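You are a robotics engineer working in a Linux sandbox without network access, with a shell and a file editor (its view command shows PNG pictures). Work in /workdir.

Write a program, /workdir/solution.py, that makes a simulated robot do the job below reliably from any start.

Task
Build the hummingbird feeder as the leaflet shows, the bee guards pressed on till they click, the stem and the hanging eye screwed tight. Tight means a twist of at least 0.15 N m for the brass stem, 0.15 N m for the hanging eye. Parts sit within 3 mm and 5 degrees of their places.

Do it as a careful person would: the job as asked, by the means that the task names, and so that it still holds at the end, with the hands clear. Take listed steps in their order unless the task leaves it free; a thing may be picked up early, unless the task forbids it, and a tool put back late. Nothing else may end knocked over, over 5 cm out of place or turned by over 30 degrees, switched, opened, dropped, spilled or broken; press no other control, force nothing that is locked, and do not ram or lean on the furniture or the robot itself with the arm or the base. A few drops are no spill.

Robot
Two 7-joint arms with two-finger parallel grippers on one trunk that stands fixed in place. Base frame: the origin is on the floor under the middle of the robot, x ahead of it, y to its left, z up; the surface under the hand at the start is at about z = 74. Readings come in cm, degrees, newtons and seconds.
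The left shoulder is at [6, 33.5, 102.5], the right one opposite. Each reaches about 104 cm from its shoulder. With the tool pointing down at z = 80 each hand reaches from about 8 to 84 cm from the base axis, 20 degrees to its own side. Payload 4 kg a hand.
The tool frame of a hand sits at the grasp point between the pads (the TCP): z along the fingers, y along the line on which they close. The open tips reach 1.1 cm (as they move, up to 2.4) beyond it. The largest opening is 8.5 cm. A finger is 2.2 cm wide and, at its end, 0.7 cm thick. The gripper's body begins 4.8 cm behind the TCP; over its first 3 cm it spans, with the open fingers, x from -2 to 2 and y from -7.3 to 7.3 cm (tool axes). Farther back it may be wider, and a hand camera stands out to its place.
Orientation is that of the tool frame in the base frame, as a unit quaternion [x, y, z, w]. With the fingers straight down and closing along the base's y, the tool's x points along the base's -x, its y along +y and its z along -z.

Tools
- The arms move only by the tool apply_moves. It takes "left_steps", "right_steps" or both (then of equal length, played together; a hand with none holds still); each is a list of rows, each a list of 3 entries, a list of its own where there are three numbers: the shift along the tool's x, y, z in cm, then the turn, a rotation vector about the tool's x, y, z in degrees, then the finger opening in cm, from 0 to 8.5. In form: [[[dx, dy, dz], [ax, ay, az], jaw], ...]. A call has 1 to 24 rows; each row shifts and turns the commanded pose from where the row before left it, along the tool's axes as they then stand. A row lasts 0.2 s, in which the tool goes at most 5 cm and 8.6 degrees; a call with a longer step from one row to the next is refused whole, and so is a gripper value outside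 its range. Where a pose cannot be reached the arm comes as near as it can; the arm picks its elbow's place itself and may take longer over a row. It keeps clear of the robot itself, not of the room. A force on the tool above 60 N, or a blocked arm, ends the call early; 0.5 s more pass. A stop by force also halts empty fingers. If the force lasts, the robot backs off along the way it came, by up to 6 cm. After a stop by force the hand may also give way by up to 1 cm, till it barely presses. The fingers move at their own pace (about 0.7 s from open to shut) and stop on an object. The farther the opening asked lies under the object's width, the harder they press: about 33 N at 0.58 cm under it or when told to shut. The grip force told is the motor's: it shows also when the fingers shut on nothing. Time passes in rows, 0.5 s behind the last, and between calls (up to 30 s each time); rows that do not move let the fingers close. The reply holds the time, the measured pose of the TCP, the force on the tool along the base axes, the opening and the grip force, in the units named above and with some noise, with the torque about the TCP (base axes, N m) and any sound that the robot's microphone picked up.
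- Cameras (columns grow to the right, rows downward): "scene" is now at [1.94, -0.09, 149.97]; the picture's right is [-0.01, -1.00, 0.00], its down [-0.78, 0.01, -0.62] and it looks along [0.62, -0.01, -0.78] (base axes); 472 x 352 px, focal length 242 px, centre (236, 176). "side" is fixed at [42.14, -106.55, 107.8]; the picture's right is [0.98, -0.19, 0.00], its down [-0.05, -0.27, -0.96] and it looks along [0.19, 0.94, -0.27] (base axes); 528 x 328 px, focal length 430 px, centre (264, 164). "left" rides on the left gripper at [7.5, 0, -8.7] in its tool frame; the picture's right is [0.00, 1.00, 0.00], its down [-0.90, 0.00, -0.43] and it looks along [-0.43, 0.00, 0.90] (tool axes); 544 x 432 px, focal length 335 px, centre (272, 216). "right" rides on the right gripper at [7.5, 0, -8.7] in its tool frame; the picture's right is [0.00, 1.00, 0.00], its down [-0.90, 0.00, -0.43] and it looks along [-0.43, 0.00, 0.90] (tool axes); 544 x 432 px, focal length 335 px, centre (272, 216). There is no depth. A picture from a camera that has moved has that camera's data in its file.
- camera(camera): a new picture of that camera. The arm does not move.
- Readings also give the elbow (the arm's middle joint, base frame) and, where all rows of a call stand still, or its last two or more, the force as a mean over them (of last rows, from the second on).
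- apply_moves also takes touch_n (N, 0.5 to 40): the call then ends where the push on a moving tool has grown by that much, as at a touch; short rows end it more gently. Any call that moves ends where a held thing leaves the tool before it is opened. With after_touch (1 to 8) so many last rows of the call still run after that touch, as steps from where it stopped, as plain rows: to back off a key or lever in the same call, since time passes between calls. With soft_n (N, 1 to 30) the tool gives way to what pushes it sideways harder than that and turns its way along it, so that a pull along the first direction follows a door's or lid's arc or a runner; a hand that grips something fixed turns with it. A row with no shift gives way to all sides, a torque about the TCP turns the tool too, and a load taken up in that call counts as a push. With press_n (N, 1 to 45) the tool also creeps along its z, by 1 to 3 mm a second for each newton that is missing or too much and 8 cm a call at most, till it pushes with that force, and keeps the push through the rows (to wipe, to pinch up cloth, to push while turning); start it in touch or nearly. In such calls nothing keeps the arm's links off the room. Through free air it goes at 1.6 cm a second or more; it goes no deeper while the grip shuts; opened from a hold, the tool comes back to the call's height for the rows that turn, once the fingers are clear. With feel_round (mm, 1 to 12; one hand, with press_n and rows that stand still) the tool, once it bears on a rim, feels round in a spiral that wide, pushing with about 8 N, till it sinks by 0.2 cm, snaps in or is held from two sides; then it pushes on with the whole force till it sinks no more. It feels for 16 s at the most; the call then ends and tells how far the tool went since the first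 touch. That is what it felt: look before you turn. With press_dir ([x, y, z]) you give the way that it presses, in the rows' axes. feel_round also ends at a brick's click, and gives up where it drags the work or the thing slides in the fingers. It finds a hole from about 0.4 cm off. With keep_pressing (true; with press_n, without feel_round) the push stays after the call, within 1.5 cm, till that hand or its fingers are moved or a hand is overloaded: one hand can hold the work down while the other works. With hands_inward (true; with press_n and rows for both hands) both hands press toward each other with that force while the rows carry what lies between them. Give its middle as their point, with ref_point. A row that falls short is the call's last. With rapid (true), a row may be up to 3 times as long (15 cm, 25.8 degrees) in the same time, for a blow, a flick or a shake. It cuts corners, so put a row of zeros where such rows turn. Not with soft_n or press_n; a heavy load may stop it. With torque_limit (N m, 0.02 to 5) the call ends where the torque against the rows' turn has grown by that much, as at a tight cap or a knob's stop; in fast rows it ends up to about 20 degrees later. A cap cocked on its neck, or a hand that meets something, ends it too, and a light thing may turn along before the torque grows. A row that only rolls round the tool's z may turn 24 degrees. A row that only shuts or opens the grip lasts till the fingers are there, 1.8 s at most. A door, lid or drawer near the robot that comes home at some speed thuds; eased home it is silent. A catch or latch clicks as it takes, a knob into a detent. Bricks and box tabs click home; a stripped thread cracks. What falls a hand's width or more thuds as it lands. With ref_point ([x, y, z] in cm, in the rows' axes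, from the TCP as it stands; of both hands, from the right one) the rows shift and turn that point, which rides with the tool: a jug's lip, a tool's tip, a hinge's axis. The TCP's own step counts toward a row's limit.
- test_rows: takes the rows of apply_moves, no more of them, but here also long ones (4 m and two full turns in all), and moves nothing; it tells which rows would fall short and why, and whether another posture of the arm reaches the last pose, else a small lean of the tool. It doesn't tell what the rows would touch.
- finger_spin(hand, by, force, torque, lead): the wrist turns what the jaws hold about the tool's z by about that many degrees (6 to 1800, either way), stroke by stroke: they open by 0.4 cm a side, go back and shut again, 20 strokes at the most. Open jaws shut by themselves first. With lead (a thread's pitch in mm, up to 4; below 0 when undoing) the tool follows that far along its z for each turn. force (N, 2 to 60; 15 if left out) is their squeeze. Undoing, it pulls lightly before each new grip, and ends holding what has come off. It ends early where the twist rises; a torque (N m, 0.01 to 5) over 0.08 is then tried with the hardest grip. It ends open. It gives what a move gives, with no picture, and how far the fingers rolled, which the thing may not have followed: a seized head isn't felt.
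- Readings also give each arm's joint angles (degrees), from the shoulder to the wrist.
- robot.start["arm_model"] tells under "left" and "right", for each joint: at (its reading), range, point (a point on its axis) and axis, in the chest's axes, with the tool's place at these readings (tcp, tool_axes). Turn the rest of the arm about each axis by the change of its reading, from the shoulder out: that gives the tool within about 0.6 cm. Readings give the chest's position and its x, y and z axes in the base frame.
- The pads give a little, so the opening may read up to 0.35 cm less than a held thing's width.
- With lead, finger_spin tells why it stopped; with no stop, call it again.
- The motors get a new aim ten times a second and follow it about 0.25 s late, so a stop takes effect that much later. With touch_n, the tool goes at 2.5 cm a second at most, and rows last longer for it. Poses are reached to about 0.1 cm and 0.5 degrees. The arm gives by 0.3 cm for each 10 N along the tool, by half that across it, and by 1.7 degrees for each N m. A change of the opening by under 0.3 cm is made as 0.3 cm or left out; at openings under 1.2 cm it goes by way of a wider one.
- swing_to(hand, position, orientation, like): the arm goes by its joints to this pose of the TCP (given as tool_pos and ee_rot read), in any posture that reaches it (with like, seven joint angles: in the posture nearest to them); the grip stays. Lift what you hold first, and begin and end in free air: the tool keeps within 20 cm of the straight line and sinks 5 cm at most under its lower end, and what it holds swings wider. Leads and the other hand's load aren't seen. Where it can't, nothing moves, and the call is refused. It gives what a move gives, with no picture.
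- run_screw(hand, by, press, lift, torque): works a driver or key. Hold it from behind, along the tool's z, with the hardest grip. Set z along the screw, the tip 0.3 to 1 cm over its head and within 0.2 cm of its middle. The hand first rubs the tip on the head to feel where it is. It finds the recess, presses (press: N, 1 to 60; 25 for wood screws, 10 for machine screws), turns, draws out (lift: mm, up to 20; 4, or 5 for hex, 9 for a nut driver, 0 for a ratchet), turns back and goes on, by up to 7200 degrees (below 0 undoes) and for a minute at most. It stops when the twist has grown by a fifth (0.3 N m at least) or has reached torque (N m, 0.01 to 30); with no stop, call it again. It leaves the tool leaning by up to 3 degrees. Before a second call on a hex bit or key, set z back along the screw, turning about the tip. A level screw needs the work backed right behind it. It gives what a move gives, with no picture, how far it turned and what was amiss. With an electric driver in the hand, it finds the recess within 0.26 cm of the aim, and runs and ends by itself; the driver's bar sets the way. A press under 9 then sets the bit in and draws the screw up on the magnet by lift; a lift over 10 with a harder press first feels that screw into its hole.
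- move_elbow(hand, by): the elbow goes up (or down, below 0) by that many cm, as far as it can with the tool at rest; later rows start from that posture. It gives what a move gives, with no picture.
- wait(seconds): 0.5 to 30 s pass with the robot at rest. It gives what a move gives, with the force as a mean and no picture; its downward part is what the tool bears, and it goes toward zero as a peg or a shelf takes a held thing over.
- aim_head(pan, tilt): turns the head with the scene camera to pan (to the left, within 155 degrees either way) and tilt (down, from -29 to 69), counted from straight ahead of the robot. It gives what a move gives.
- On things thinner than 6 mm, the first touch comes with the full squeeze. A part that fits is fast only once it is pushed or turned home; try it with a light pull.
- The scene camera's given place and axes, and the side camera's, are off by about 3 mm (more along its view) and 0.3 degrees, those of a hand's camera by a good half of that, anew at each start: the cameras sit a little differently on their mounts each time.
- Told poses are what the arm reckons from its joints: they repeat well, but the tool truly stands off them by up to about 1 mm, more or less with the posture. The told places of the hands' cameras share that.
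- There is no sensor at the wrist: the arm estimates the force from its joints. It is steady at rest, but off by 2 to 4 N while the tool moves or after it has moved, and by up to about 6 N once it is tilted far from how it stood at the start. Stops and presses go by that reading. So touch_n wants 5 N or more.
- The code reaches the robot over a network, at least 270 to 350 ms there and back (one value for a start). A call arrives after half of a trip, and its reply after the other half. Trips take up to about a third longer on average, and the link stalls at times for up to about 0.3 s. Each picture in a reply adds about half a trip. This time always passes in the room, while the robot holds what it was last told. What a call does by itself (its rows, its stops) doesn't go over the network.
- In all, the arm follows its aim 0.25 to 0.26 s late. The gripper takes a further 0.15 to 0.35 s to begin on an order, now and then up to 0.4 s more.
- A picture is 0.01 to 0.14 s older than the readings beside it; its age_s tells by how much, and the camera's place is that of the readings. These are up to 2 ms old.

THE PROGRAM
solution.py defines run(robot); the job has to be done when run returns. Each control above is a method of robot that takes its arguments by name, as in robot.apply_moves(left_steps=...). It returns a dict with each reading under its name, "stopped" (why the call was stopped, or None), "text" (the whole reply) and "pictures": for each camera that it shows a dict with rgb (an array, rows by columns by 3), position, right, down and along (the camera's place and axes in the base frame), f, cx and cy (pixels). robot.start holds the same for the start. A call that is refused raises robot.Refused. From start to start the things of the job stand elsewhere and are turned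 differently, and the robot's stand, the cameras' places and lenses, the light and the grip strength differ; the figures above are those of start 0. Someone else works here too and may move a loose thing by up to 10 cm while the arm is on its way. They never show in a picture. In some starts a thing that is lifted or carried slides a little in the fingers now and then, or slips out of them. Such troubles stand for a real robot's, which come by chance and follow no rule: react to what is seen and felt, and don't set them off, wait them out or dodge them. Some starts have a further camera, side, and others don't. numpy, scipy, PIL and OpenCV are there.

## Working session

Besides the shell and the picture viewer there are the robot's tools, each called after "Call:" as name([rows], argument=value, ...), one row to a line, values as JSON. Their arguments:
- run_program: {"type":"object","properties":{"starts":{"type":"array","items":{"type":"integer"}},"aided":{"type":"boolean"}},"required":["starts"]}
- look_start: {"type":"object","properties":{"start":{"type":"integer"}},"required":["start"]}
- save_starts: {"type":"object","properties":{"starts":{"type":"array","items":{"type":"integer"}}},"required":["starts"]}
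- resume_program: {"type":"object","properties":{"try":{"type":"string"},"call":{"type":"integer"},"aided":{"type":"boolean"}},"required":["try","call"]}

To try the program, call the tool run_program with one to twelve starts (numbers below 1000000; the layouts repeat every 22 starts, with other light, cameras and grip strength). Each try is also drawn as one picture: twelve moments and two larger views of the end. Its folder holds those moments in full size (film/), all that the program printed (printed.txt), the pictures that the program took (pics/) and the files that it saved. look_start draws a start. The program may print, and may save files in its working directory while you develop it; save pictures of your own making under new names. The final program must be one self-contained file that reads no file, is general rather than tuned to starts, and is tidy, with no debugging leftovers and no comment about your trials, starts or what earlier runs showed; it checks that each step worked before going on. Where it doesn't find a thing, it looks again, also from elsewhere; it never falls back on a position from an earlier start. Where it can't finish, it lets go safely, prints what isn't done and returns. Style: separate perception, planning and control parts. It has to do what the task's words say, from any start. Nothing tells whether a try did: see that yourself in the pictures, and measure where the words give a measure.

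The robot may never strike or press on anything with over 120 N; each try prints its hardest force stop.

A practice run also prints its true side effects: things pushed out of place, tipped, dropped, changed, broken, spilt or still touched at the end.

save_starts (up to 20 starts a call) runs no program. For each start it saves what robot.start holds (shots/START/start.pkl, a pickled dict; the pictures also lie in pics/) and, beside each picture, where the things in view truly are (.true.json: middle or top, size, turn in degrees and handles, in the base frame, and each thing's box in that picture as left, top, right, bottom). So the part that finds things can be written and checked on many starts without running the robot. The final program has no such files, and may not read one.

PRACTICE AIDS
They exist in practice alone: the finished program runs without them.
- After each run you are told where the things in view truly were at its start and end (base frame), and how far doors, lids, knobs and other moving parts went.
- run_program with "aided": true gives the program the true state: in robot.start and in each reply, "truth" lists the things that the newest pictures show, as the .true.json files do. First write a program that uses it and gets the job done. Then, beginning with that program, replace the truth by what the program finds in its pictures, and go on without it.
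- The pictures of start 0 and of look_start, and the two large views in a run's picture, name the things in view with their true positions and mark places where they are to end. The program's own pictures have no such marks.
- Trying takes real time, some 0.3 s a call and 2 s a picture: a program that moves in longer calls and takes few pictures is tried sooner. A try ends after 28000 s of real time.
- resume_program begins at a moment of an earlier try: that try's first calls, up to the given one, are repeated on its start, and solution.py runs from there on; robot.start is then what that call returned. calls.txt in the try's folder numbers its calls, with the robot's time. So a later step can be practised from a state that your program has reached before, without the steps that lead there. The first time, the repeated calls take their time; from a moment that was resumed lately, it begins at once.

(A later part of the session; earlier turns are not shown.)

Call:
run_program(starts=[156,157,158,159,160,161,162,163,164,165,166,167], aided=false)

```text
start 156: the program ran to its end; ended at 1172 s after 447 calls; force stops 0; side effects: none; picture: runs/050_start156/film.png
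truly, at the start (base frame, cm): nectar dish middle [62.1, -1.2, 77.2], turned -87.0 degrees; perch ring middle [65.0, 25.0, 74.8], turned -90.0 degrees; feeder cover middle [61.1, -24.1, 75.4], turned -166.0 degrees; flower middle [47.6, 0.8, 74.6], turned 64.0 degrees; flower middle [60.5, -41.4, 74.6], turned 158.0 degrees; flower middle [44.4, -32.0, 74.6], turned -174.0 degrees; flower middle [45.4, -22.0, 74.6], turned -61.0 degrees; flower middle [41.8, -7.0, 74.6], turned -79.0 degrees; ant moat middle [46.3, 19.4, 75.4], turned 127.0 degrees; bee guard middle [37.8, -25.8, 74.8], turned 114.0 degrees; bee guard middle [82.6, -39.7, 74.8], turned 16.0 degrees; bee guard middle [82.6, -30.3, 74.8], turned -149.0 degrees; bee guard middle [42.3, -38.8, 74.8], turned 130.0 degrees; bee guard middle [80.1, -9.6, 74.8], turned -102.0 degrees; brass stem middle [55.1, 10.7, 75.0], turned -124.0 degrees; hanging eye middle [60.9, 41.0, 74.8], turned 64.0 degrees
truly, at the end (base frame, cm): nectar dish middle [51.3, -12.9, 77.2], turned -19.0 degrees; perch ring middle [51.2, -13.0, 76.3], turned -42.0 degrees; feeder cover middle [51.3, -13.0, 78.3], turned -82.0 degrees; flower middle [50.4, -18.0, 78.4], turned -64.0 degrees; flower middle [46.2, -13.7, 78.4], turned 87.0 degrees; flower middle [49.1, -8.4, 78.4], turned 73.0 degrees; flower middle [54.9, -9.5, 78.4], turned 103.0 degrees; flower middle [55.8, -15.4, 78.4], turned 44.0 degrees; ant moat middle [51.3, -12.9, 86.4], turned -53.0 degrees; bee guard middle [49.0, -8.4, 79.8], turned -92.0 degrees; bee guard middle [55.8, -15.4, 79.8], turned 83.0 degrees; bee guard middle [50.4, -18.0, 79.8], turned -33.0 degrees; bee guard middle [54.9, -9.5, 79.8], turned -88.0 degrees; bee guard middle [46.2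, -13.7, 79.8], turned 165.0 degrees; brass stem middle [51.3, -12.9, 84.1], turned 2.0 degrees; hanging eye middle [51.3, -12.9, 90.4], turned -53.0 degrees
The brass stem took a twist of 0.08 N m.
The brass stem took a twist of -0.03 N m.
The brass stem took a twist of 0.22 N m.
The hanging eye took a twist of -0.10 N m.
The hanging eye took a twist of 0.27 N m.
The hanging eye took a twist of 0.41 N m.
The feeder is built.

start 157: the program ran to its end; ended at 1110 s after 420 calls; force stops 0; side effects: none; picture: runs/050_start157/film.png
truly, at the start (base frame, cm): nectar dish middle [63.0, 7.0, 77.2], turned -93.0 degrees; perch ring middle [63.2, 33.2, 74.8], turned -84.0 degrees; feeder cover middle [82.0, -36.3, 75.4], turned -154.0 degrees; flower middle [42.0, 10.5, 74.6], turned -67.0 degrees; flower middle [75.1, 5.1, 74.6], turned 69.0 degrees; flower middle [60.0, -28.3, 74.6], turned -123.0 degrees; flower middle [65.2, -39.6, 74.6], turned 74.0 degrees; flower middle [59.1, -14.6, 74.6], turned -8.0 degrees; ant moat middle [84.1, 35.6, 75.4], turned 82.0 degrees; bee guard middle [76.1, -12.3, 74.8], turned -16.0 degrees; bee guard middle [67.8, -23.7, 74.8], turned 16.0 degrees; bee guard middle [57.6, -9.3, 74.8], turned -161.0 degrees; bee guard middle [72.4, -18.7, 74.8], turned 109.0 degrees; bee guard middle [44.8, -19.8, 74.8], turned -161.0 degrees; brass stem middle [45.0, 38.8, 75.0], turned 121.0 degrees; hanging eye middle [40.5, 22.6, 74.8], turned -17.0 degrees
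truly, at the end (base frame, cm): nectar dish middle [46.6, -2.8, 77.2], turned -71.0 degrees; perch ring middle [46.6, -2.8, 76.3], turned 32.0 degrees; feeder cover middle [46.6, -2.8, 78.3], turned -25.0 degrees; flower middle [50.4, -6.2, 78.4], turned 131.0 degrees; flower middle [44.5, -7.5, 78.4], turned -169.0 degrees; flower middle [45.6, 2.2, 78.4], turned 38.0 degrees; flower middle [51.0, -0.3, 78.4], turned -41.0 degrees; flower middle [41.5, -2.2, 78.4], turned -152.0 degrees; ant moat middle [46.6, -2.9, 86.4], turned -138.0 degrees; bee guard middle [50.4, -6.2, 79.8], turned -121.0 degrees; bee guard middle [44.5, -7.4, 79.8], turned -158.0 degrees; bee guard middle [41.6, -2.2, 79.8], turned 53.0 degrees; bee guard middle [51.1, -0.3, 79.8], turned -70.0 degrees; bee guard middle [45.6, 2.2, 79.8], turned 33.0 degrees; brass stem middle [46.6, -2.8, 84.1], turned -76.0 degrees; hanging eye middle [46.6, -2.8, 90.4], turned -80.0 degrees
The brass stem took a twist of 0.38 N m.
The brass stem took a twist of 0.27 N m.
The hanging eye took a twist of 0.26 N m.
The hanging eye took a twist of 0.42 N m.
The feeder is built.

start 158: the program ran to its end; ended at 1605 s after 598 calls; force stops 0; side effects: none; picture: runs/050_start158/film.png
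truly, at the start (base frame, cm): nectar dish middle [47.2, 10.0, 77.2], turned -126.0 degrees; perch ring middle [69.2, 37.6, 74.8], turned -108.0 degrees; feeder cover middle [61.2, -17.7, 75.4], turned -83.0 degrees; flower middle [74.6, 9.4, 74.6], turned -27.0 degrees; flower middle [51.3, -37.7, 74.6], turned -12.0 degrees; flower middle [60.6, -32.1, 74.6], turned -138.0 degrees; flower middle [75.0, -34.5, 74.6], turned 27.0 degrees; flower middle [46.9, -18.8, 74.6], turned -126.0 degrees; ant moat middle [49.4, 40.6, 75.4], turned 114.0 degrees; bee guard middle [51.6, -4.0, 74.8], turned -8.0 degrees; bee guard middle [83.4, -18.2, 74.8], turned 60.0 degrees; bee guard middle [40.1, -17.5, 74.8], turned 112.0 degrees; bee guard middle [85.1, -25.9, 74.8], turned -16.0 degrees; bee guard middle [66.9, -32.2, 74.8], turned -103.0 degrees; brass stem middle [39.5, 34.7, 75.0], turned 103.0 degrees; hanging eye middle [49.6, 28.9, 74.8], turned -90.0 degrees
truly, at the end (base frame, cm): nectar dish middle [50.5, -4.4, 77.2], turned -83.0 degrees; perch ring middle [50.5, -4.4, 76.3], turned -112.0 degrees; feeder cover middle [50.5, -4.3, 78.3], turned -15.0 degrees; flower middle [49.2, -9.2, 78.4], turned 154.0 degrees; flower middle [54.4, -1.0, 78.4], turned -110.0 degrees; flower middle [45.4, -4.6, 78.4], turned 172.0 degrees; flower middle [54.8, -7.0, 78.4], turned -75.0 degrees; flower middle [48.6, 0.5, 78.4], turned 67.0 degrees; ant moat middle [50.4, -4.3, 86.4], turned -82.0 degrees; bee guard middle [45.4, -4.6, 79.8], turned -165.0 degrees; bee guard middle [49.1, -9.2, 79.8], turned 171.0 degrees; bee guard middle [48.6, 0.5, 79.8], turned -72.0 degrees; bee guard middle [54.7, -7.0, 79.8], turned 47.0 degrees; bee guard middle [54.4, -1.1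, 79.8], turned 152.0 degrees; brass stem middle [50.5, -4.4, 84.1], turned -119.0 degrees; hanging eye middle [50.5, -4.4, 90.4], turned -97.0 degrees
The brass stem took a twist of 0.04 N m.
The brass stem took a twist of 0.08 N m.
The brass stem took a twist of 0.09 N m.
The brass stem took a twist of 0.12 N m.
The brass stem took a twist of -0.01 N m.
The brass stem took a twist of -0.01 N m.
Trouble: the brass stem isn't tight.
Trouble: the brass stem isn't seen on its place.
The brass stem took a twist of 0.10 N m.
The brass stem took a twist of -0.11 N m.
The brass stem took a twist of 0.30 N m.
The hanging eye took a twist of 0.34 N m.
The feeder is built.

start 159: the program ran to its end; ended at 1228 s after 469 calls; force stops 0; side effects: none; picture: runs/050_start159/film.png
truly, at the start (base frame, cm): nectar dish middle [65.9, 19.1, 77.2], turned -89.0 degrees; perch ring middle [54.1, 44.9, 74.8], turned -91.0 degrees; feeder cover middle [69.5, -0.9, 75.4], turned -73.0 degrees; flower middle [55.9, -9.4, 74.6], turned 149.0 degrees; flower middle [52.2, 25.4, 74.6], turned 176.0 degrees; flower middle [43.3, 1.8, 74.6], turned -1.0 degrees; flower middle [48.3, 8.3, 74.6], turned -67.0 degrees; flower middle [60.0, -14.9, 74.6], turned -11.0 degrees; ant moat middle [73.5, 46.9, 75.4], turned 178.0 degrees; bee guard middle [44.1, -15.3, 74.8], turned 14.0 degrees; bee guard middle [56.6, -31.4, 74.8], turned 146.0 degrees; bee guard middle [65.7, -25.7, 74.8], turned 120.0 degrees; bee guard middle [84.1, -12.7, 74.8], turned 153.0 degrees; bee guard middle [38.6, -2.8, 74.8], turned 155.0 degrees; brass stem middle [64.0, 61.9, 75.0], turned 140.0 degrees; hanging eye middle [70.1, 33.9, 74.8], turned -10.0 degrees
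truly, at the end (base frame, cm): nectar dish middle [53.6, 4.7, 77.2], turned -103.0 degrees; perch ring middle [53.6, 4.6, 76.3], turned -35.0 degrees; feeder cover middle [53.6, 4.7, 78.3], turned -74.0 degrees; flower middle [50.6, 8.9, 78.4], turned -8.0 degrees; flower middle [48.7, 3.2, 78.4], turned -42.0 degrees; flower middle [58.3, 3.0, 78.4], turned 113.0 degrees; flower middle [53.5, -0.4, 78.4], turned 167.0 degrees; flower middle [56.6, 8.7, 78.4], turned -119.0 degrees; ant moat middle [53.6, 4.6, 86.4], turned -53.0 degrees; bee guard middle [50.7, 8.9, 79.8], turned -161.0 degrees; bee guard middle [58.4, 3.0, 79.8], turned 30.0 degrees; bee guard middle [48.7, 3.2, 79.8], turned -3.0 degrees; bee guard middle [53.4, -0.4, 79.8], turned -88.0 degrees; bee guard middle [56.7, 8.7, 79.8], turned 4.0 degrees; brass stem middle [53.6, 4.7, 84.1], turned -180.0 degrees; hanging eye middle [53.6, 4.7, 90.4], turned -71.0 degrees
The brass stem took a twist of 0.11 N m.
The brass stem took a twist of 0.01 N m.
The brass stem took a twist of 0.04 N m.
The brass stem took a twist of 0.05 N m.
The brass stem took a twist of 0.24 N m.
The hanging eye took a twist of 0.24 N m.
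The hanging eye took a twist of 0.05 N m.
The hanging eye took a twist of 0.45 N m.
The feeder is built.

start 160: the program ran to its end; ended at 1096 s after 433 calls; force stops 0; side effects: none; picture: runs/050_start160/film.png
truly, at the start (base frame, cm): nectar dish middle [45.9, 5.1, 77.2], turned -82.0 degrees; perch ring middle [68.6, 20.5, 74.8], turned -83.0 degrees; feeder cover middle [73.3, -13.8, 75.4], turned 174.0 degrees; flower middle [46.6, -41.0, 74.6], turned 72.0 degrees; flower middle [51.6, -9.7, 74.6], turned -137.0 degrees; flower middle [63.3, -28.7, 74.6], turned -101.0 degrees; flower middle [51.5, -32.2, 74.6], turned -70.0 degrees; flower middle [55.5, -18.4, 74.6], turned 93.0 degrees; ant moat middle [82.9, 39.9, 75.4], turned 98.0 degrees; bee guard middle [67.6, -28.1, 74.8], turned -173.0 degrees; bee guard middle [82.7, -31.0, 74.8], turned 156.0 degrees; bee guard middle [59.5, -2.5, 74.8], turned 38.0 degrees; bee guard middle [49.6, -19.6, 74.8], turned 179.0 degrees; bee guard middle [43.2, -25.2, 74.8], turned 108.0 degrees; brass stem middle [49.1, 24.1, 75.0], turned -104.0 degrees; hanging eye middle [63.2, 54.5, 74.8], turned -129.0 degrees
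truly, at the end (base frame, cm): nectar dish middle [47.1, 6.9, 77.2], turned 122.0 degrees; perch ring middle [47.0, 6.9, 76.3], turned 45.0 degrees; feeder cover middle [47.1, 6.9, 78.3], turned 58.0 degrees; flower middle [51.4, 4.2, 78.4], turned -45.0 degrees; flower middle [45.2, 11.6, 78.4], turned 54.0 degrees; flower middle [45.9, 1.9, 78.4], turned -121.0 degrees; flower middle [42.0, 6.5, 78.4], turned -167.0 degrees; flower middle [51.0, 10.1, 78.4], turned -14.0 degrees; ant moat middle [47.0, 6.9, 86.4], turned -173.0 degrees; bee guard middle [45.8, 1.9, 79.8], turned 59.0 degrees; bee guard middle [51.4, 4.2, 79.8], turned -6.0 degrees; bee guard middle [45.1, 11.6, 79.8], turned -130.0 degrees; bee guard middle [51.0, 10.1, 79.8], turned -9.0 degrees; bee guard middle [42.0, 6.5, 79.8], turned -62.0 degrees; brass stem middle [47.1, 6.9, 84.1], turned 26.0 degrees; hanging eye middle [47.1, 6.9, 90.4], turned -130.0 degrees
The brass stem took a twist of 0.33 N m.
The brass stem took a twist of 0.38 N m.
The hanging eye took a twist of 0.03 N m.
The hanging eye took a twist of -0.02 N m.
The hanging eye took a twist of 0.23 N m.
The hanging eye took a twist of 0.61 N m.
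The feeder is built.

start 161: the program ran to its end; ended at 1207 s after 481 calls; force stops 0; side effects: none; picture: runs/050_start161/film.png
truly, at the start (base frame, cm): nectar dish middle [59.6, 10.9, 77.2], turned -89.0 degrees; perch ring middle [62.2, 35.7, 74.8], turned -74.0 degrees; feeder cover middle [70.5, -10.8, 75.4], turned -98.0 degrees; flower middle [82.1, -33.3, 74.6], turned -34.0 degrees; flower middle [72.6, 6.9, 74.6], turned 70.0 degrees; flower middle [42.6, 4.0, 74.6], turned 39.0 degrees; flower middle [37.3, -30.1, 74.6], turned 3.0 degrees; flower middle [46.9, -23.8, 74.6], turned 19.0 degrees; ant moat middle [82.7, 54.0, 75.4], turned -56.0 degrees; bee guard middle [54.9, -5.0, 74.8], turned 32.0 degrees; bee guard middle [63.1, -30.8, 74.8], turned 92.0 degrees; bee guard middle [61.9, -40.4, 74.8], turned -5.0 degrees; bee guard middle [70.6, -32.0, 74.8], turned 17.0 degrees; bee guard middle [77.5, -26.7, 74.8], turned -73.0 degrees; brass stem middle [87.0, 26.8, 75.0], turned -75.0 degrees; hanging eye middle [60.3, 53.9, 74.8], turned -94.0 degrees
truly, at the end (base frame, cm): nectar dish middle [45.8, 3.6, 77.2], turned 92.0 degrees; perch ring middle [45.7, 3.6, 76.3], turned 148.0 degrees; feeder cover middle [45.8, 3.6, 78.3], turned 143.0 degrees; flower middle [50.6, 2.0, 78.4], turned 169.0 degrees; flower middle [42.8, 7.8, 78.4], turned -72.0 degrees; flower middle [45.8, -1.4, 78.4], turned -77.0 degrees; flower middle [40.9, 2.1, 78.4], turned -164.0 degrees; flower middle [48.8, 7.7, 78.4], turned -95.0 degrees; ant moat middle [45.8, 3.6, 86.4], turned 72.0 degrees; bee guard middle [42.9, 7.8, 79.8], turned -139.0 degrees; bee guard middle [40.9, 2.1, 79.8], turned -15.0 degrees;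 bee guard middle [50.6, 2.0, 79.8], turned -150.0 degrees; bee guard middle [45.7, -1.5, 79.8], turned -66.0 degrees; bee guard middle [48.9, 7.7, 79.8], turned -180.0 degrees; brass stem middle [45.8, 3.6, 84.1], turned -36.0 degrees; hanging eye middle [45.8, 3.6, 90.4], turned -111.0 degrees
The brass stem took a twist of 0.16 N m.
The brass stem took a twist of 0.20 N m.
Trouble: the bee guard has slid in the fingers.
Trouble: the bee guard has slid in the fingers.
The hanging eye took a twist of 0.33 N m.
The feeder is built.

start 162: the program ran to its end; ended at 1203 s after 486 calls; force stops 0; side effects: none; picture: runs/050_start162/film.png
truly, at the start (base frame, cm): nectar dish middle [49.5, -0.9, 77.2], turned 102.0 degrees; perch ring middle [74.3, 5.5, 74.8], turned -163.0 degrees; feeder cover middle [74.0, -33.0, 75.4], turned -90.0 degrees; flower middle [54.5, -23.8, 74.6], turned -47.0 degrees; flower middle [86.5, -38.0, 74.6], turned -61.0 degrees; flower middle [89.2, -54.8, 74.6], turned 72.0 degrees; flower middle [71.9, -47.8, 74.6], turned -9.0 degrees; flower middle [48.1, -35.3, 74.6], turned -136.0 degrees; ant moat middle [46.0, 24.9, 75.4], turned 134.0 degrees; bee guard middle [66.6, -18.0, 74.8], turned 100.0 degrees; bee guard middle [75.4, -18.4, 74.8], turned -6.0 degrees; bee guard middle [56.3, -42.8, 74.8], turned -135.0 degrees; bee guard middle [56.7, -18.1, 74.8], turned 12.0 degrees; bee guard middle [59.6, -25.0, 74.8], turned -33.0 degrees; brass stem middle [95.6, 32.3, 75.0], turned -11.0 degrees; hanging eye middle [65.3, 36.2, 74.8], turned -108.0 degrees
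truly, at the end (base frame, cm): nectar dish middle [48.4, 3.7, 77.2], turned 168.0 degrees; perch ring middle [48.4, 3.6, 76.3], turned 172.0 degrees; feeder cover middle [48.4, 3.7, 78.3], turned 23.0 degrees; flower middle [44.0, 6.2, 78.4], turned -167.0 degrees; flower middle [50.4, -1.1, 78.4], turned 94.0 degrees; flower middle [53.4, 4.1, 78.4], turned -37.0 degrees; flower middle [44.5, 0.2, 78.4], turned -106.0 degrees; flower middle [49.5, 8.6, 78.4], turned 154.0 degrees; ant moat middle [48.4, 3.6, 86.4], turned -37.0 degrees; bee guard middle [44.6, 0.3, 79.8], turned -14.0 degrees; bee guard middle [53.5, 4.1, 79.8], turned -145.0 degrees; bee guard middle [50.4, -1.0, 79.8], turned 72.0 degrees; bee guard middle [44.0, 6.3, 79.8], turned -127.0 degrees; bee guard middle [49.5, 8.6, 79.8], turned -117.0 degrees; brass stem middle [48.4, 3.7, 84.1], turned -105.0 degrees; hanging eye middle [48.4, 3.7, 90.4], turned -83.0 degrees
The brass stem took a twist of 0.07 N m.
The brass stem took a twist of 0.15 N m.
The brass stem took a twist of 0.15 N m.
The brass stem took a twist of 0.17 N m.
The brass stem took a twist of 0.11 N m.
The brass stem took a twist of 0.21 N m.
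Trouble: the fingers missed the flower.
The hanging eye took a twist of 0.39 N m.
The feeder is built.

start 163: the program ran to its end; ended at 1194 s after 461 calls; force stops 0; side effects: none; picture: runs/050_start163/film.png
truly, at the start (base frame, cm): nectar dish middle [73.2, 8.1, 77.2], turned 102.0 degrees; perch ring middle [57.7, 33.7, 74.8], turned -28.0 degrees; feeder cover middle [76.1, -13.4, 75.4], turned -84.0 degrees; flower middle [48.3, -9.8, 74.6], turned 28.0 degrees; flower middle [57.9, 4.6, 74.6], turned -11.0 degrees; flower middle [64.5, -27.5, 74.6], turned -78.0 degrees; flower middle [51.8, -23.9, 74.6], turned -152.0 degrees; flower middle [53.9, -42.9, 74.6], turned 63.0 degrees; ant moat middle [84.2, 46.4, 75.4], turned -71.0 degrees; bee guard middle [54.1, -14.0, 74.8], turned 12.0 degrees; bee guard middle [67.8, -35.5, 74.8], turned 97.0 degrees; bee guard middle [79.0, -42.8, 74.8], turned -122.0 degrees; bee guard middle [70.0, -25.4, 74.8], turned 4.0 degrees; bee guard middle [46.3, -29.8, 74.8], turned -138.0 degrees; brass stem middle [51.0, 10.2, 75.0], turned 82.0 degrees; hanging eye middle [88.5, 34.0, 74.8], turned -41.0 degrees
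truly, at the end (base frame, cm): nectar dish middle [43.2, -5.5, 77.2], turned 109.0 degrees; perch ring middle [43.2, -5.4, 76.3], turned 52.0 degrees; feeder cover middle [43.2, -5.6, 78.3], turned -6.0 degrees; flower middle [38.2, -6.7, 78.4], turned -127.0 degrees; flower middle [42.7, -10.6, 78.4], turned 166.0 degrees; flower middle [46.5, -1.7, 78.4], turned 98.0 degrees; flower middle [40.5, -1.2, 78.4], turned 21.0 degrees; flower middle [47.9, -7.6, 78.4], turned -108.0 degrees; ant moat middle [43.1, -5.5, 86.4], turned 68.0 degrees; bee guard middle [38.2, -6.7, 79.8], turned -126.0 degrees; bee guard middle [46.6, -1.7, 79.8], turned -46.0 degrees; bee guard middle [47.8, -7.6, 79.8], turned -155.0 degrees; bee guard middle [42.7, -10.6, 79.8], turned -161.0 degrees; bee guard middle [40.6, -1.2, 79.8], turned 77.0 degrees; brass stem middle [43.2, -5.5, 84.1], turned -122.0 degrees; hanging eye middle [43.2, -5.5, 90.4], turned -52.0 degrees
The brass stem took a twist of 0.34 N m.
The brass stem took a twist of 0.39 N m.
Trouble: the bee guard has slid in the fingers.
The hanging eye took a twist of 0.49 N m.
The feeder is built.

start 164: the program ran to its end; ended at 1214 s after 477 calls; force stops 0; side effects: none; picture: runs/050_start164/film.png
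truly, at the start (base frame, cm): nectar dish middle [44.4, -8.4, 77.2], turned 5.0 degrees; perch ring middle [56.0, 40.8, 74.8], turned 5.0 degrees; feeder cover middle [69.0, -13.0, 75.4], turned -90.0 degrees; flower middle [86.5, -21.3, 74.6], turned 129.0 degrees; flower middle [45.7, -29.7, 74.6], turned 125.0 degrees; flower middle [43.8, 18.0, 74.6], turned -150.0 degrees; flower middle [62.4, -26.3, 74.6], turned 150.0 degrees; flower middle [37.8, -28.8, 74.6], turned 171.0 degrees; ant moat middle [56.2, 58.9, 75.4], turned 47.0 degrees; bee guard middle [56.3, -24.5, 74.8], turned 70.0 degrees; bee guard middle [91.6, -25.2, 74.8], turned -163.0 degrees; bee guard middle [50.3, -22.6, 74.8], turned 49.0 degrees; bee guard middle [62.7, 0.7, 74.8], turned -160.0 degrees; bee guard middle [78.4, 2.4, 74.8], turned 11.0 degrees; brass stem middle [59.7, 12.7, 75.0], turned -58.0 degrees; hanging eye middle [72.0, 19.1, 74.8], turned -7.0 degrees
truly, at the end (base frame, cm): nectar dish middle [50.9, -1.7, 77.2], turned 40.0 degrees; perch ring middle [50.8, -1.8, 76.3], turned 139.0 degrees; feeder cover middle [50.8, -1.7, 78.3], turned -23.0 degrees; flower middle [54.7, -5.0, 78.4], turned -7.0 degrees; flower middle [49.6, 3.2, 78.4], turned -78.0 degrees; flower middle [48.9, -6.5, 78.4], turned 63.0 degrees; flower middle [45.7, -1.4, 78.4], turned 17.0 degrees; flower middle [55.2, 1.0, 78.4], turned 136.0 degrees; ant moat middle [50.8, -1.7, 86.4], turned 176.0 degrees; bee guard middle [48.9, -6.4, 79.8], turned -83.0 degrees; bee guard middle [55.2, 0.9, 79.8], turned 57.0 degrees; bee guard middle [49.6, 3.2, 79.8], turned -113.0 degrees; bee guard middle [45.7, -1.3, 79.8], turned 46.0 degrees; bee guard middle [54.7, -5.1, 79.8], turned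 -175.0 degrees; brass stem middle [50.9, -1.7, 84.1], turned -155.0 degrees; hanging eye middle [50.9, -1.7, 90.4], turned -153.0 degrees
Trouble: the fingers missed the perch ring.
The brass stem took a twist of 0.18 N m.
The brass stem took a twist of 0.12 N m.
The brass stem took a twist of 0.33 N m.
The hanging eye took a twist of 0.28 N m.
The hanging eye took a twist of 0.34 N m.
The feeder is built.

start 165: the program ran to its end; ended at 1153 s after 438 calls; force stops 0; side effects: none; picture: runs/050_start165/film.png
truly, at the start (base frame, cm): nectar dish middle [52.4, -10.1, 77.2], turned -25.0 degrees; perch ring middle [48.5, 17.9, 74.8], turned -87.0 degrees; feeder cover middle [71.1, -36.9, 75.4], turned 65.0 degrees; flower middle [49.7, -47.0, 74.6], turned 86.0 degrees; flower middle [73.9, -15.2, 74.6], turned 22.0 degrees; flower middle [73.3, -61.3, 74.6], turned 26.0 degrees; flower middle [65.9, -54.7, 74.6], turned 102.0 degrees; flower middle [50.3, -28.2, 74.6], turned 83.0 degrees; ant moat middle [86.2, 27.1, 75.4], turned -60.0 degrees; bee guard middle [56.4, -50.8, 74.8], turned 90.0 degrees; bee guard middle [41.9, -45.5, 74.8], turned -67.0 degrees; bee guard middle [68.9, -22.6, 74.8], turned 18.0 degrees; bee guard middle [51.0, -35.6, 74.8], turned 149.0 degrees; bee guard middle [47.3, -42.2, 74.8], turned -142.0 degrees; brass stem middle [70.0, 32.3, 75.0], turned 58.0 degrees; hanging eye middle [80.7, 9.7, 74.8], turned 90.0 degrees
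truly, at the end (base frame, cm): nectar dish middle [52.6, -7.0, 77.2], turned 20.0 degrees; perch ring middle [52.5, -6.9, 76.3], turned 99.0 degrees; feeder cover middle [52.6, -7.0, 78.3], turned 167.0 degrees; flower middle [53.7, -2.0, 78.4], turned -8.0 degrees; flower middle [48.8, -10.4, 78.4], turned -56.0 degrees; flower middle [54.6, -11.7, 78.4], turned -152.0 degrees; flower middle [57.6, -6.6, 78.4], turned -60.0 degrees; flower middle [48.1, -4.4, 78.4], turned -30.0 degrees; ant moat middle [52.6, -6.9, 86.4], turned 93.0 degrees; bee guard middle [54.5, -11.7, 79.8], turned -15.0 degrees; bee guard middle [57.6, -6.6, 79.8], turned -78.0 degrees; bee guard middle [48.2, -4.4, 79.8], turned -105.0 degrees; bee guard middle [53.7, -2.1, 79.8], turned 12.0 degrees; bee guard middle [48.7, -10.4, 79.8], turned 94.0 degrees; brass stem middle [52.6, -7.0, 84.1], turned -116.0 degrees; hanging eye middle [52.6, -7.0, 90.4], turned -41.0 degrees
Trouble: the fingers missed the nectar dish.
The brass stem took a twist of 0.01 N m.
The brass stem took a twist of 0.37 N m.
The hanging eye took a twist of 0.42 N m.
The feeder is built.

start 166: the program ran to its end; ended at 1067 s after 421 calls; force stops 0; side effects: none; picture: runs/050_start166/film.png
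truly, at the start (base frame, cm): nectar dish middle [70.1, -0.1, 77.2], turned 178.0 degrees; perch ring middle [56.7, 27.3, 74.8], turned -97.0 degrees; feeder cover middle [68.6, -24.7, 75.4], turned 177.0 degrees; flower middle [34.5, -17.6, 74.6], turned 94.0 degrees; flower middle [45.0, -50.1, 74.6], turned 6.0 degrees; flower middle [55.2, -35.7, 74.6], turned 148.0 degrees; flower middle [45.4, 0.1, 74.6], turned -125.0 degrees; flower middle [60.8, -42.0, 74.6], turned 18.0 degrees; ant moat middle [85.5, 44.5, 75.4], turned 10.0 degrees; bee guard middle [57.1, -10.9, 74.8], turned -20.0 degrees; bee guard middle [37.9, -24.3, 74.8], turned -34.0 degrees; bee guard middle [88.2, -29.2, 74.8], turned 95.0 degrees; bee guard middle [70.1, -37.4, 74.8], turned 121.0 degrees; bee guard middle [57.7, -48.5, 74.8], turned 133.0 degrees; brass stem middle [44.2, 43.5, 75.0], turned -12.0 degrees; hanging eye middle [73.1, 35.8, 74.8], turned -136.0 degrees
truly, at the end (base frame, cm): nectar dish middle [48.3, 4.1, 77.2], turned 16.0 degrees; perch ring middle [48.2, 4.1, 76.3], turned 146.0 degrees; feeder cover middle [48.3, 4.1, 78.3], turned 71.0 degrees; flower middle [45.4, 8.3, 78.4], turned -97.0 degrees; flower middle [53.2, 2.5, 78.4], turned -82.0 degrees; flower middle [43.5, 2.6, 78.4], turned 75.0 degrees; flower middle [48.2, -1.0, 78.4], turned 112.0 degrees; flower middle [51.4, 8.2, 78.4], turned -82.0 degrees; ant moat middle [48.3, 4.1, 86.4], turned 152.0 degrees; bee guard middle [43.5, 2.6, 79.8], turned -166.0 degrees; bee guard middle [45.4, 8.3, 79.8], turned 171.0 degrees; bee guard middle [53.2, 2.5, 79.8], turned 31.0 degrees; bee guard middle [48.3, -1.0, 79.8], turned -10.0 degrees; bee guard middle [51.4, 8.2, 79.8], turned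 -6.0 degrees; brass stem middle [48.3, 4.1, 84.1], turned 43.0 degrees; hanging eye middle [48.3, 4.1, 90.4], turned -102.0 degrees
The brass stem took a twist of 0.13 N m.
The brass stem took a twist of 0.23 N m.
The hanging eye took a twist of 0.38 N m.
The feeder is built.

start 167: the program ran to its end; ended at 1264 s after 480 calls; force stops 0; side effects: none; picture: runs/050_start167/film.png
truly, at the start (base frame, cm): nectar dish middle [61.3, -7.8, 77.2], turned -15.0 degrees; perch ring middle [60.2, 14.9, 74.8], turned -92.0 degrees; feeder cover middle [65.3, -27.6, 75.4], turned -88.0 degrees; flower middle [37.4, -37.4, 74.6], turned 143.0 degrees; flower middle [73.2, -50.8, 74.6], turned 137.0 degrees; flower middle [73.5, -44.4, 74.6], turned -109.0 degrees; flower middle [49.6, -27.4, 74.6], turned -119.0 degrees; flower middle [81.8, -35.3, 74.6], turned 138.0 degrees; ant moat middle [64.2, 34.7, 75.4], turned -124.0 degrees; bee guard middle [78.4, -46.2, 74.8], turned -4.0 degrees; bee guard middle [48.7, -19.3, 74.8], turned 136.0 degrees; bee guard middle [62.7, -58.2, 74.8], turned -92.0 degrees; bee guard middle [62.2, -41.2, 74.8], turned -121.0 degrees; bee guard middle [89.5, -35.1, 74.8], turned 72.0 degrees; brass stem middle [79.4, 19.7, 75.0], turned 108.0 degrees; hanging eye middle [42.5, 27.7, 74.8], turned 119.0 degrees
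truly, at the end (base frame, cm): nectar dish middle [48.4, -6.3, 77.2], turned 55.0 degrees; perch ring middle [48.4, -6.2, 76.3], turned -62.0 degrees; feeder cover middle [48.4, -6.3, 78.3], turned -8.0 degrees; flower middle [52.0, -2.6, 78.4], turned 89.0 degrees; flower middle [53.1, -8.5, 78.4], turned 48.0 degrees; flower middle [47.8, -11.3, 78.4], turned 79.0 degrees; flower middle [46.0, -1.7, 78.4], turned 91.0 degrees; flower middle [43.5, -7.2, 78.4], turned 177.0 degrees; ant moat middle [48.4, -6.2, 86.4], turned 38.0 degrees; bee guard middle [52.0, -2.6, 79.8], turned -129.0 degrees; bee guard middle [46.1, -1.8, 79.8], turned -10.0 degrees; bee guard middle [53.0, -8.5, 79.8], turned -151.0 degrees; bee guard middle [43.4, -7.2, 79.8], turned 30.0 degrees; bee guard middle [47.7, -11.3, 79.8], turned -139.0 degrees; brass stem middle [48.4, -6.3, 84.1], turned -97.0 degrees; hanging eye middle [48.4, -6.3, 90.4], turned -54.0 degrees
Trouble: the fingers missed the cover.
The brass stem took a twist of 0.21 N m.
The brass stem took a twist of 0.25 N m.
Trouble: the bee guard has slid in the fingers.
The hanging eye took a twist of 0.35 N m.
The feeder is built.
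```

```bash
cd /workdir; cat tmp/endm.py; python3 tmp/endm.py 050 1; ls runs/050_start158; sed -n 150,200p runs/050_start158/calls.txt | cut -c1-200
```

```text
import sys,glob,json,os,cv2,numpy as np
# montage: for each run, the late hand-camera picture that looks most from above at the feeder
runs=sorted(glob.glob(f'/workdir/runs/{sys.argv[1]}_start*')); back=int(sys.argv[2]) if len(sys.argv)>2 else 1
T=[]
for r in runs:
    P=sorted([p for p in glob.glob(r+'/pics/*.png') if 'left' in p or 'right' in p],key=lambda p:int(os.path.basename(p).split('_')[0]))
    p=P[-back]; im=cv2.resize(cv2.imread(p),(408,324),interpolation=cv2.INTER_AREA)
    cv2.putText(im,r.split('start')[1]+' '+os.path.basename(p),(4,16),0,.5,(0,255,255),1); T.append(im)
while len(T)%4: T.append(T[0]*0)
cv2.imwrite('/workdir/tmp/m.png',np.vstack([np.hstack(T[i:i+4]) for i in range(0,len(T),4)]))
calls.txt
film
film.png
pics
printed.txt
solution.py
150 429.2 s apply_moves
151 435.2 s apply_moves
152 435.6 s camera
153 442.0 s apply_moves
154 448.0 s apply_moves
155 448.4 s camera
156 454.9 s apply_moves
157 460.9 s apply_moves
158 462.9 s apply_moves
159 463.2 s camera
160 469.5 s apply_moves
161 471.1 s apply_moves
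162 473.1 s apply_moves
163 476.5 s apply_moves
164 478.4 s apply_moves
165 478.6 s camera
166 484.4 s apply_moves
167 486.4 s apply_moves
168 489.6 s apply_moves
169 491.5 s apply_moves
170 495.9 s apply_moves
171 497.3 s wait
172 499.3 s apply_moves
173 500.6 s wait
174 502.7 s apply_moves
175 504.5 s apply_moves
176 509.9 s apply_moves
177 511.2 s wait
178 513.0 s apply_moves
179 514.4 s wait
180 516.8 s apply_moves
181 518.6 s apply_moves
182 524.1 s apply_moves
183 525.4 s wait
184 527.5 s apply_moves
185 528.7 s wait
186 531.5 s apply_moves
187 533.4 s apply_moves
188 536.7 s apply_moves
189 538.1 s wait
190 539.7 s apply_moves
191 541.0 s wait
192 542.9 s apply_moves
193 544.7 s apply_moves
194 549.1 s apply_moves
195 550.4 s wait
196 552.6 s apply_moves
197 554.0 s wait
198 556.4 s apply_moves
199 558.2 s apply_moves
200 563.2 s apply_moves
```

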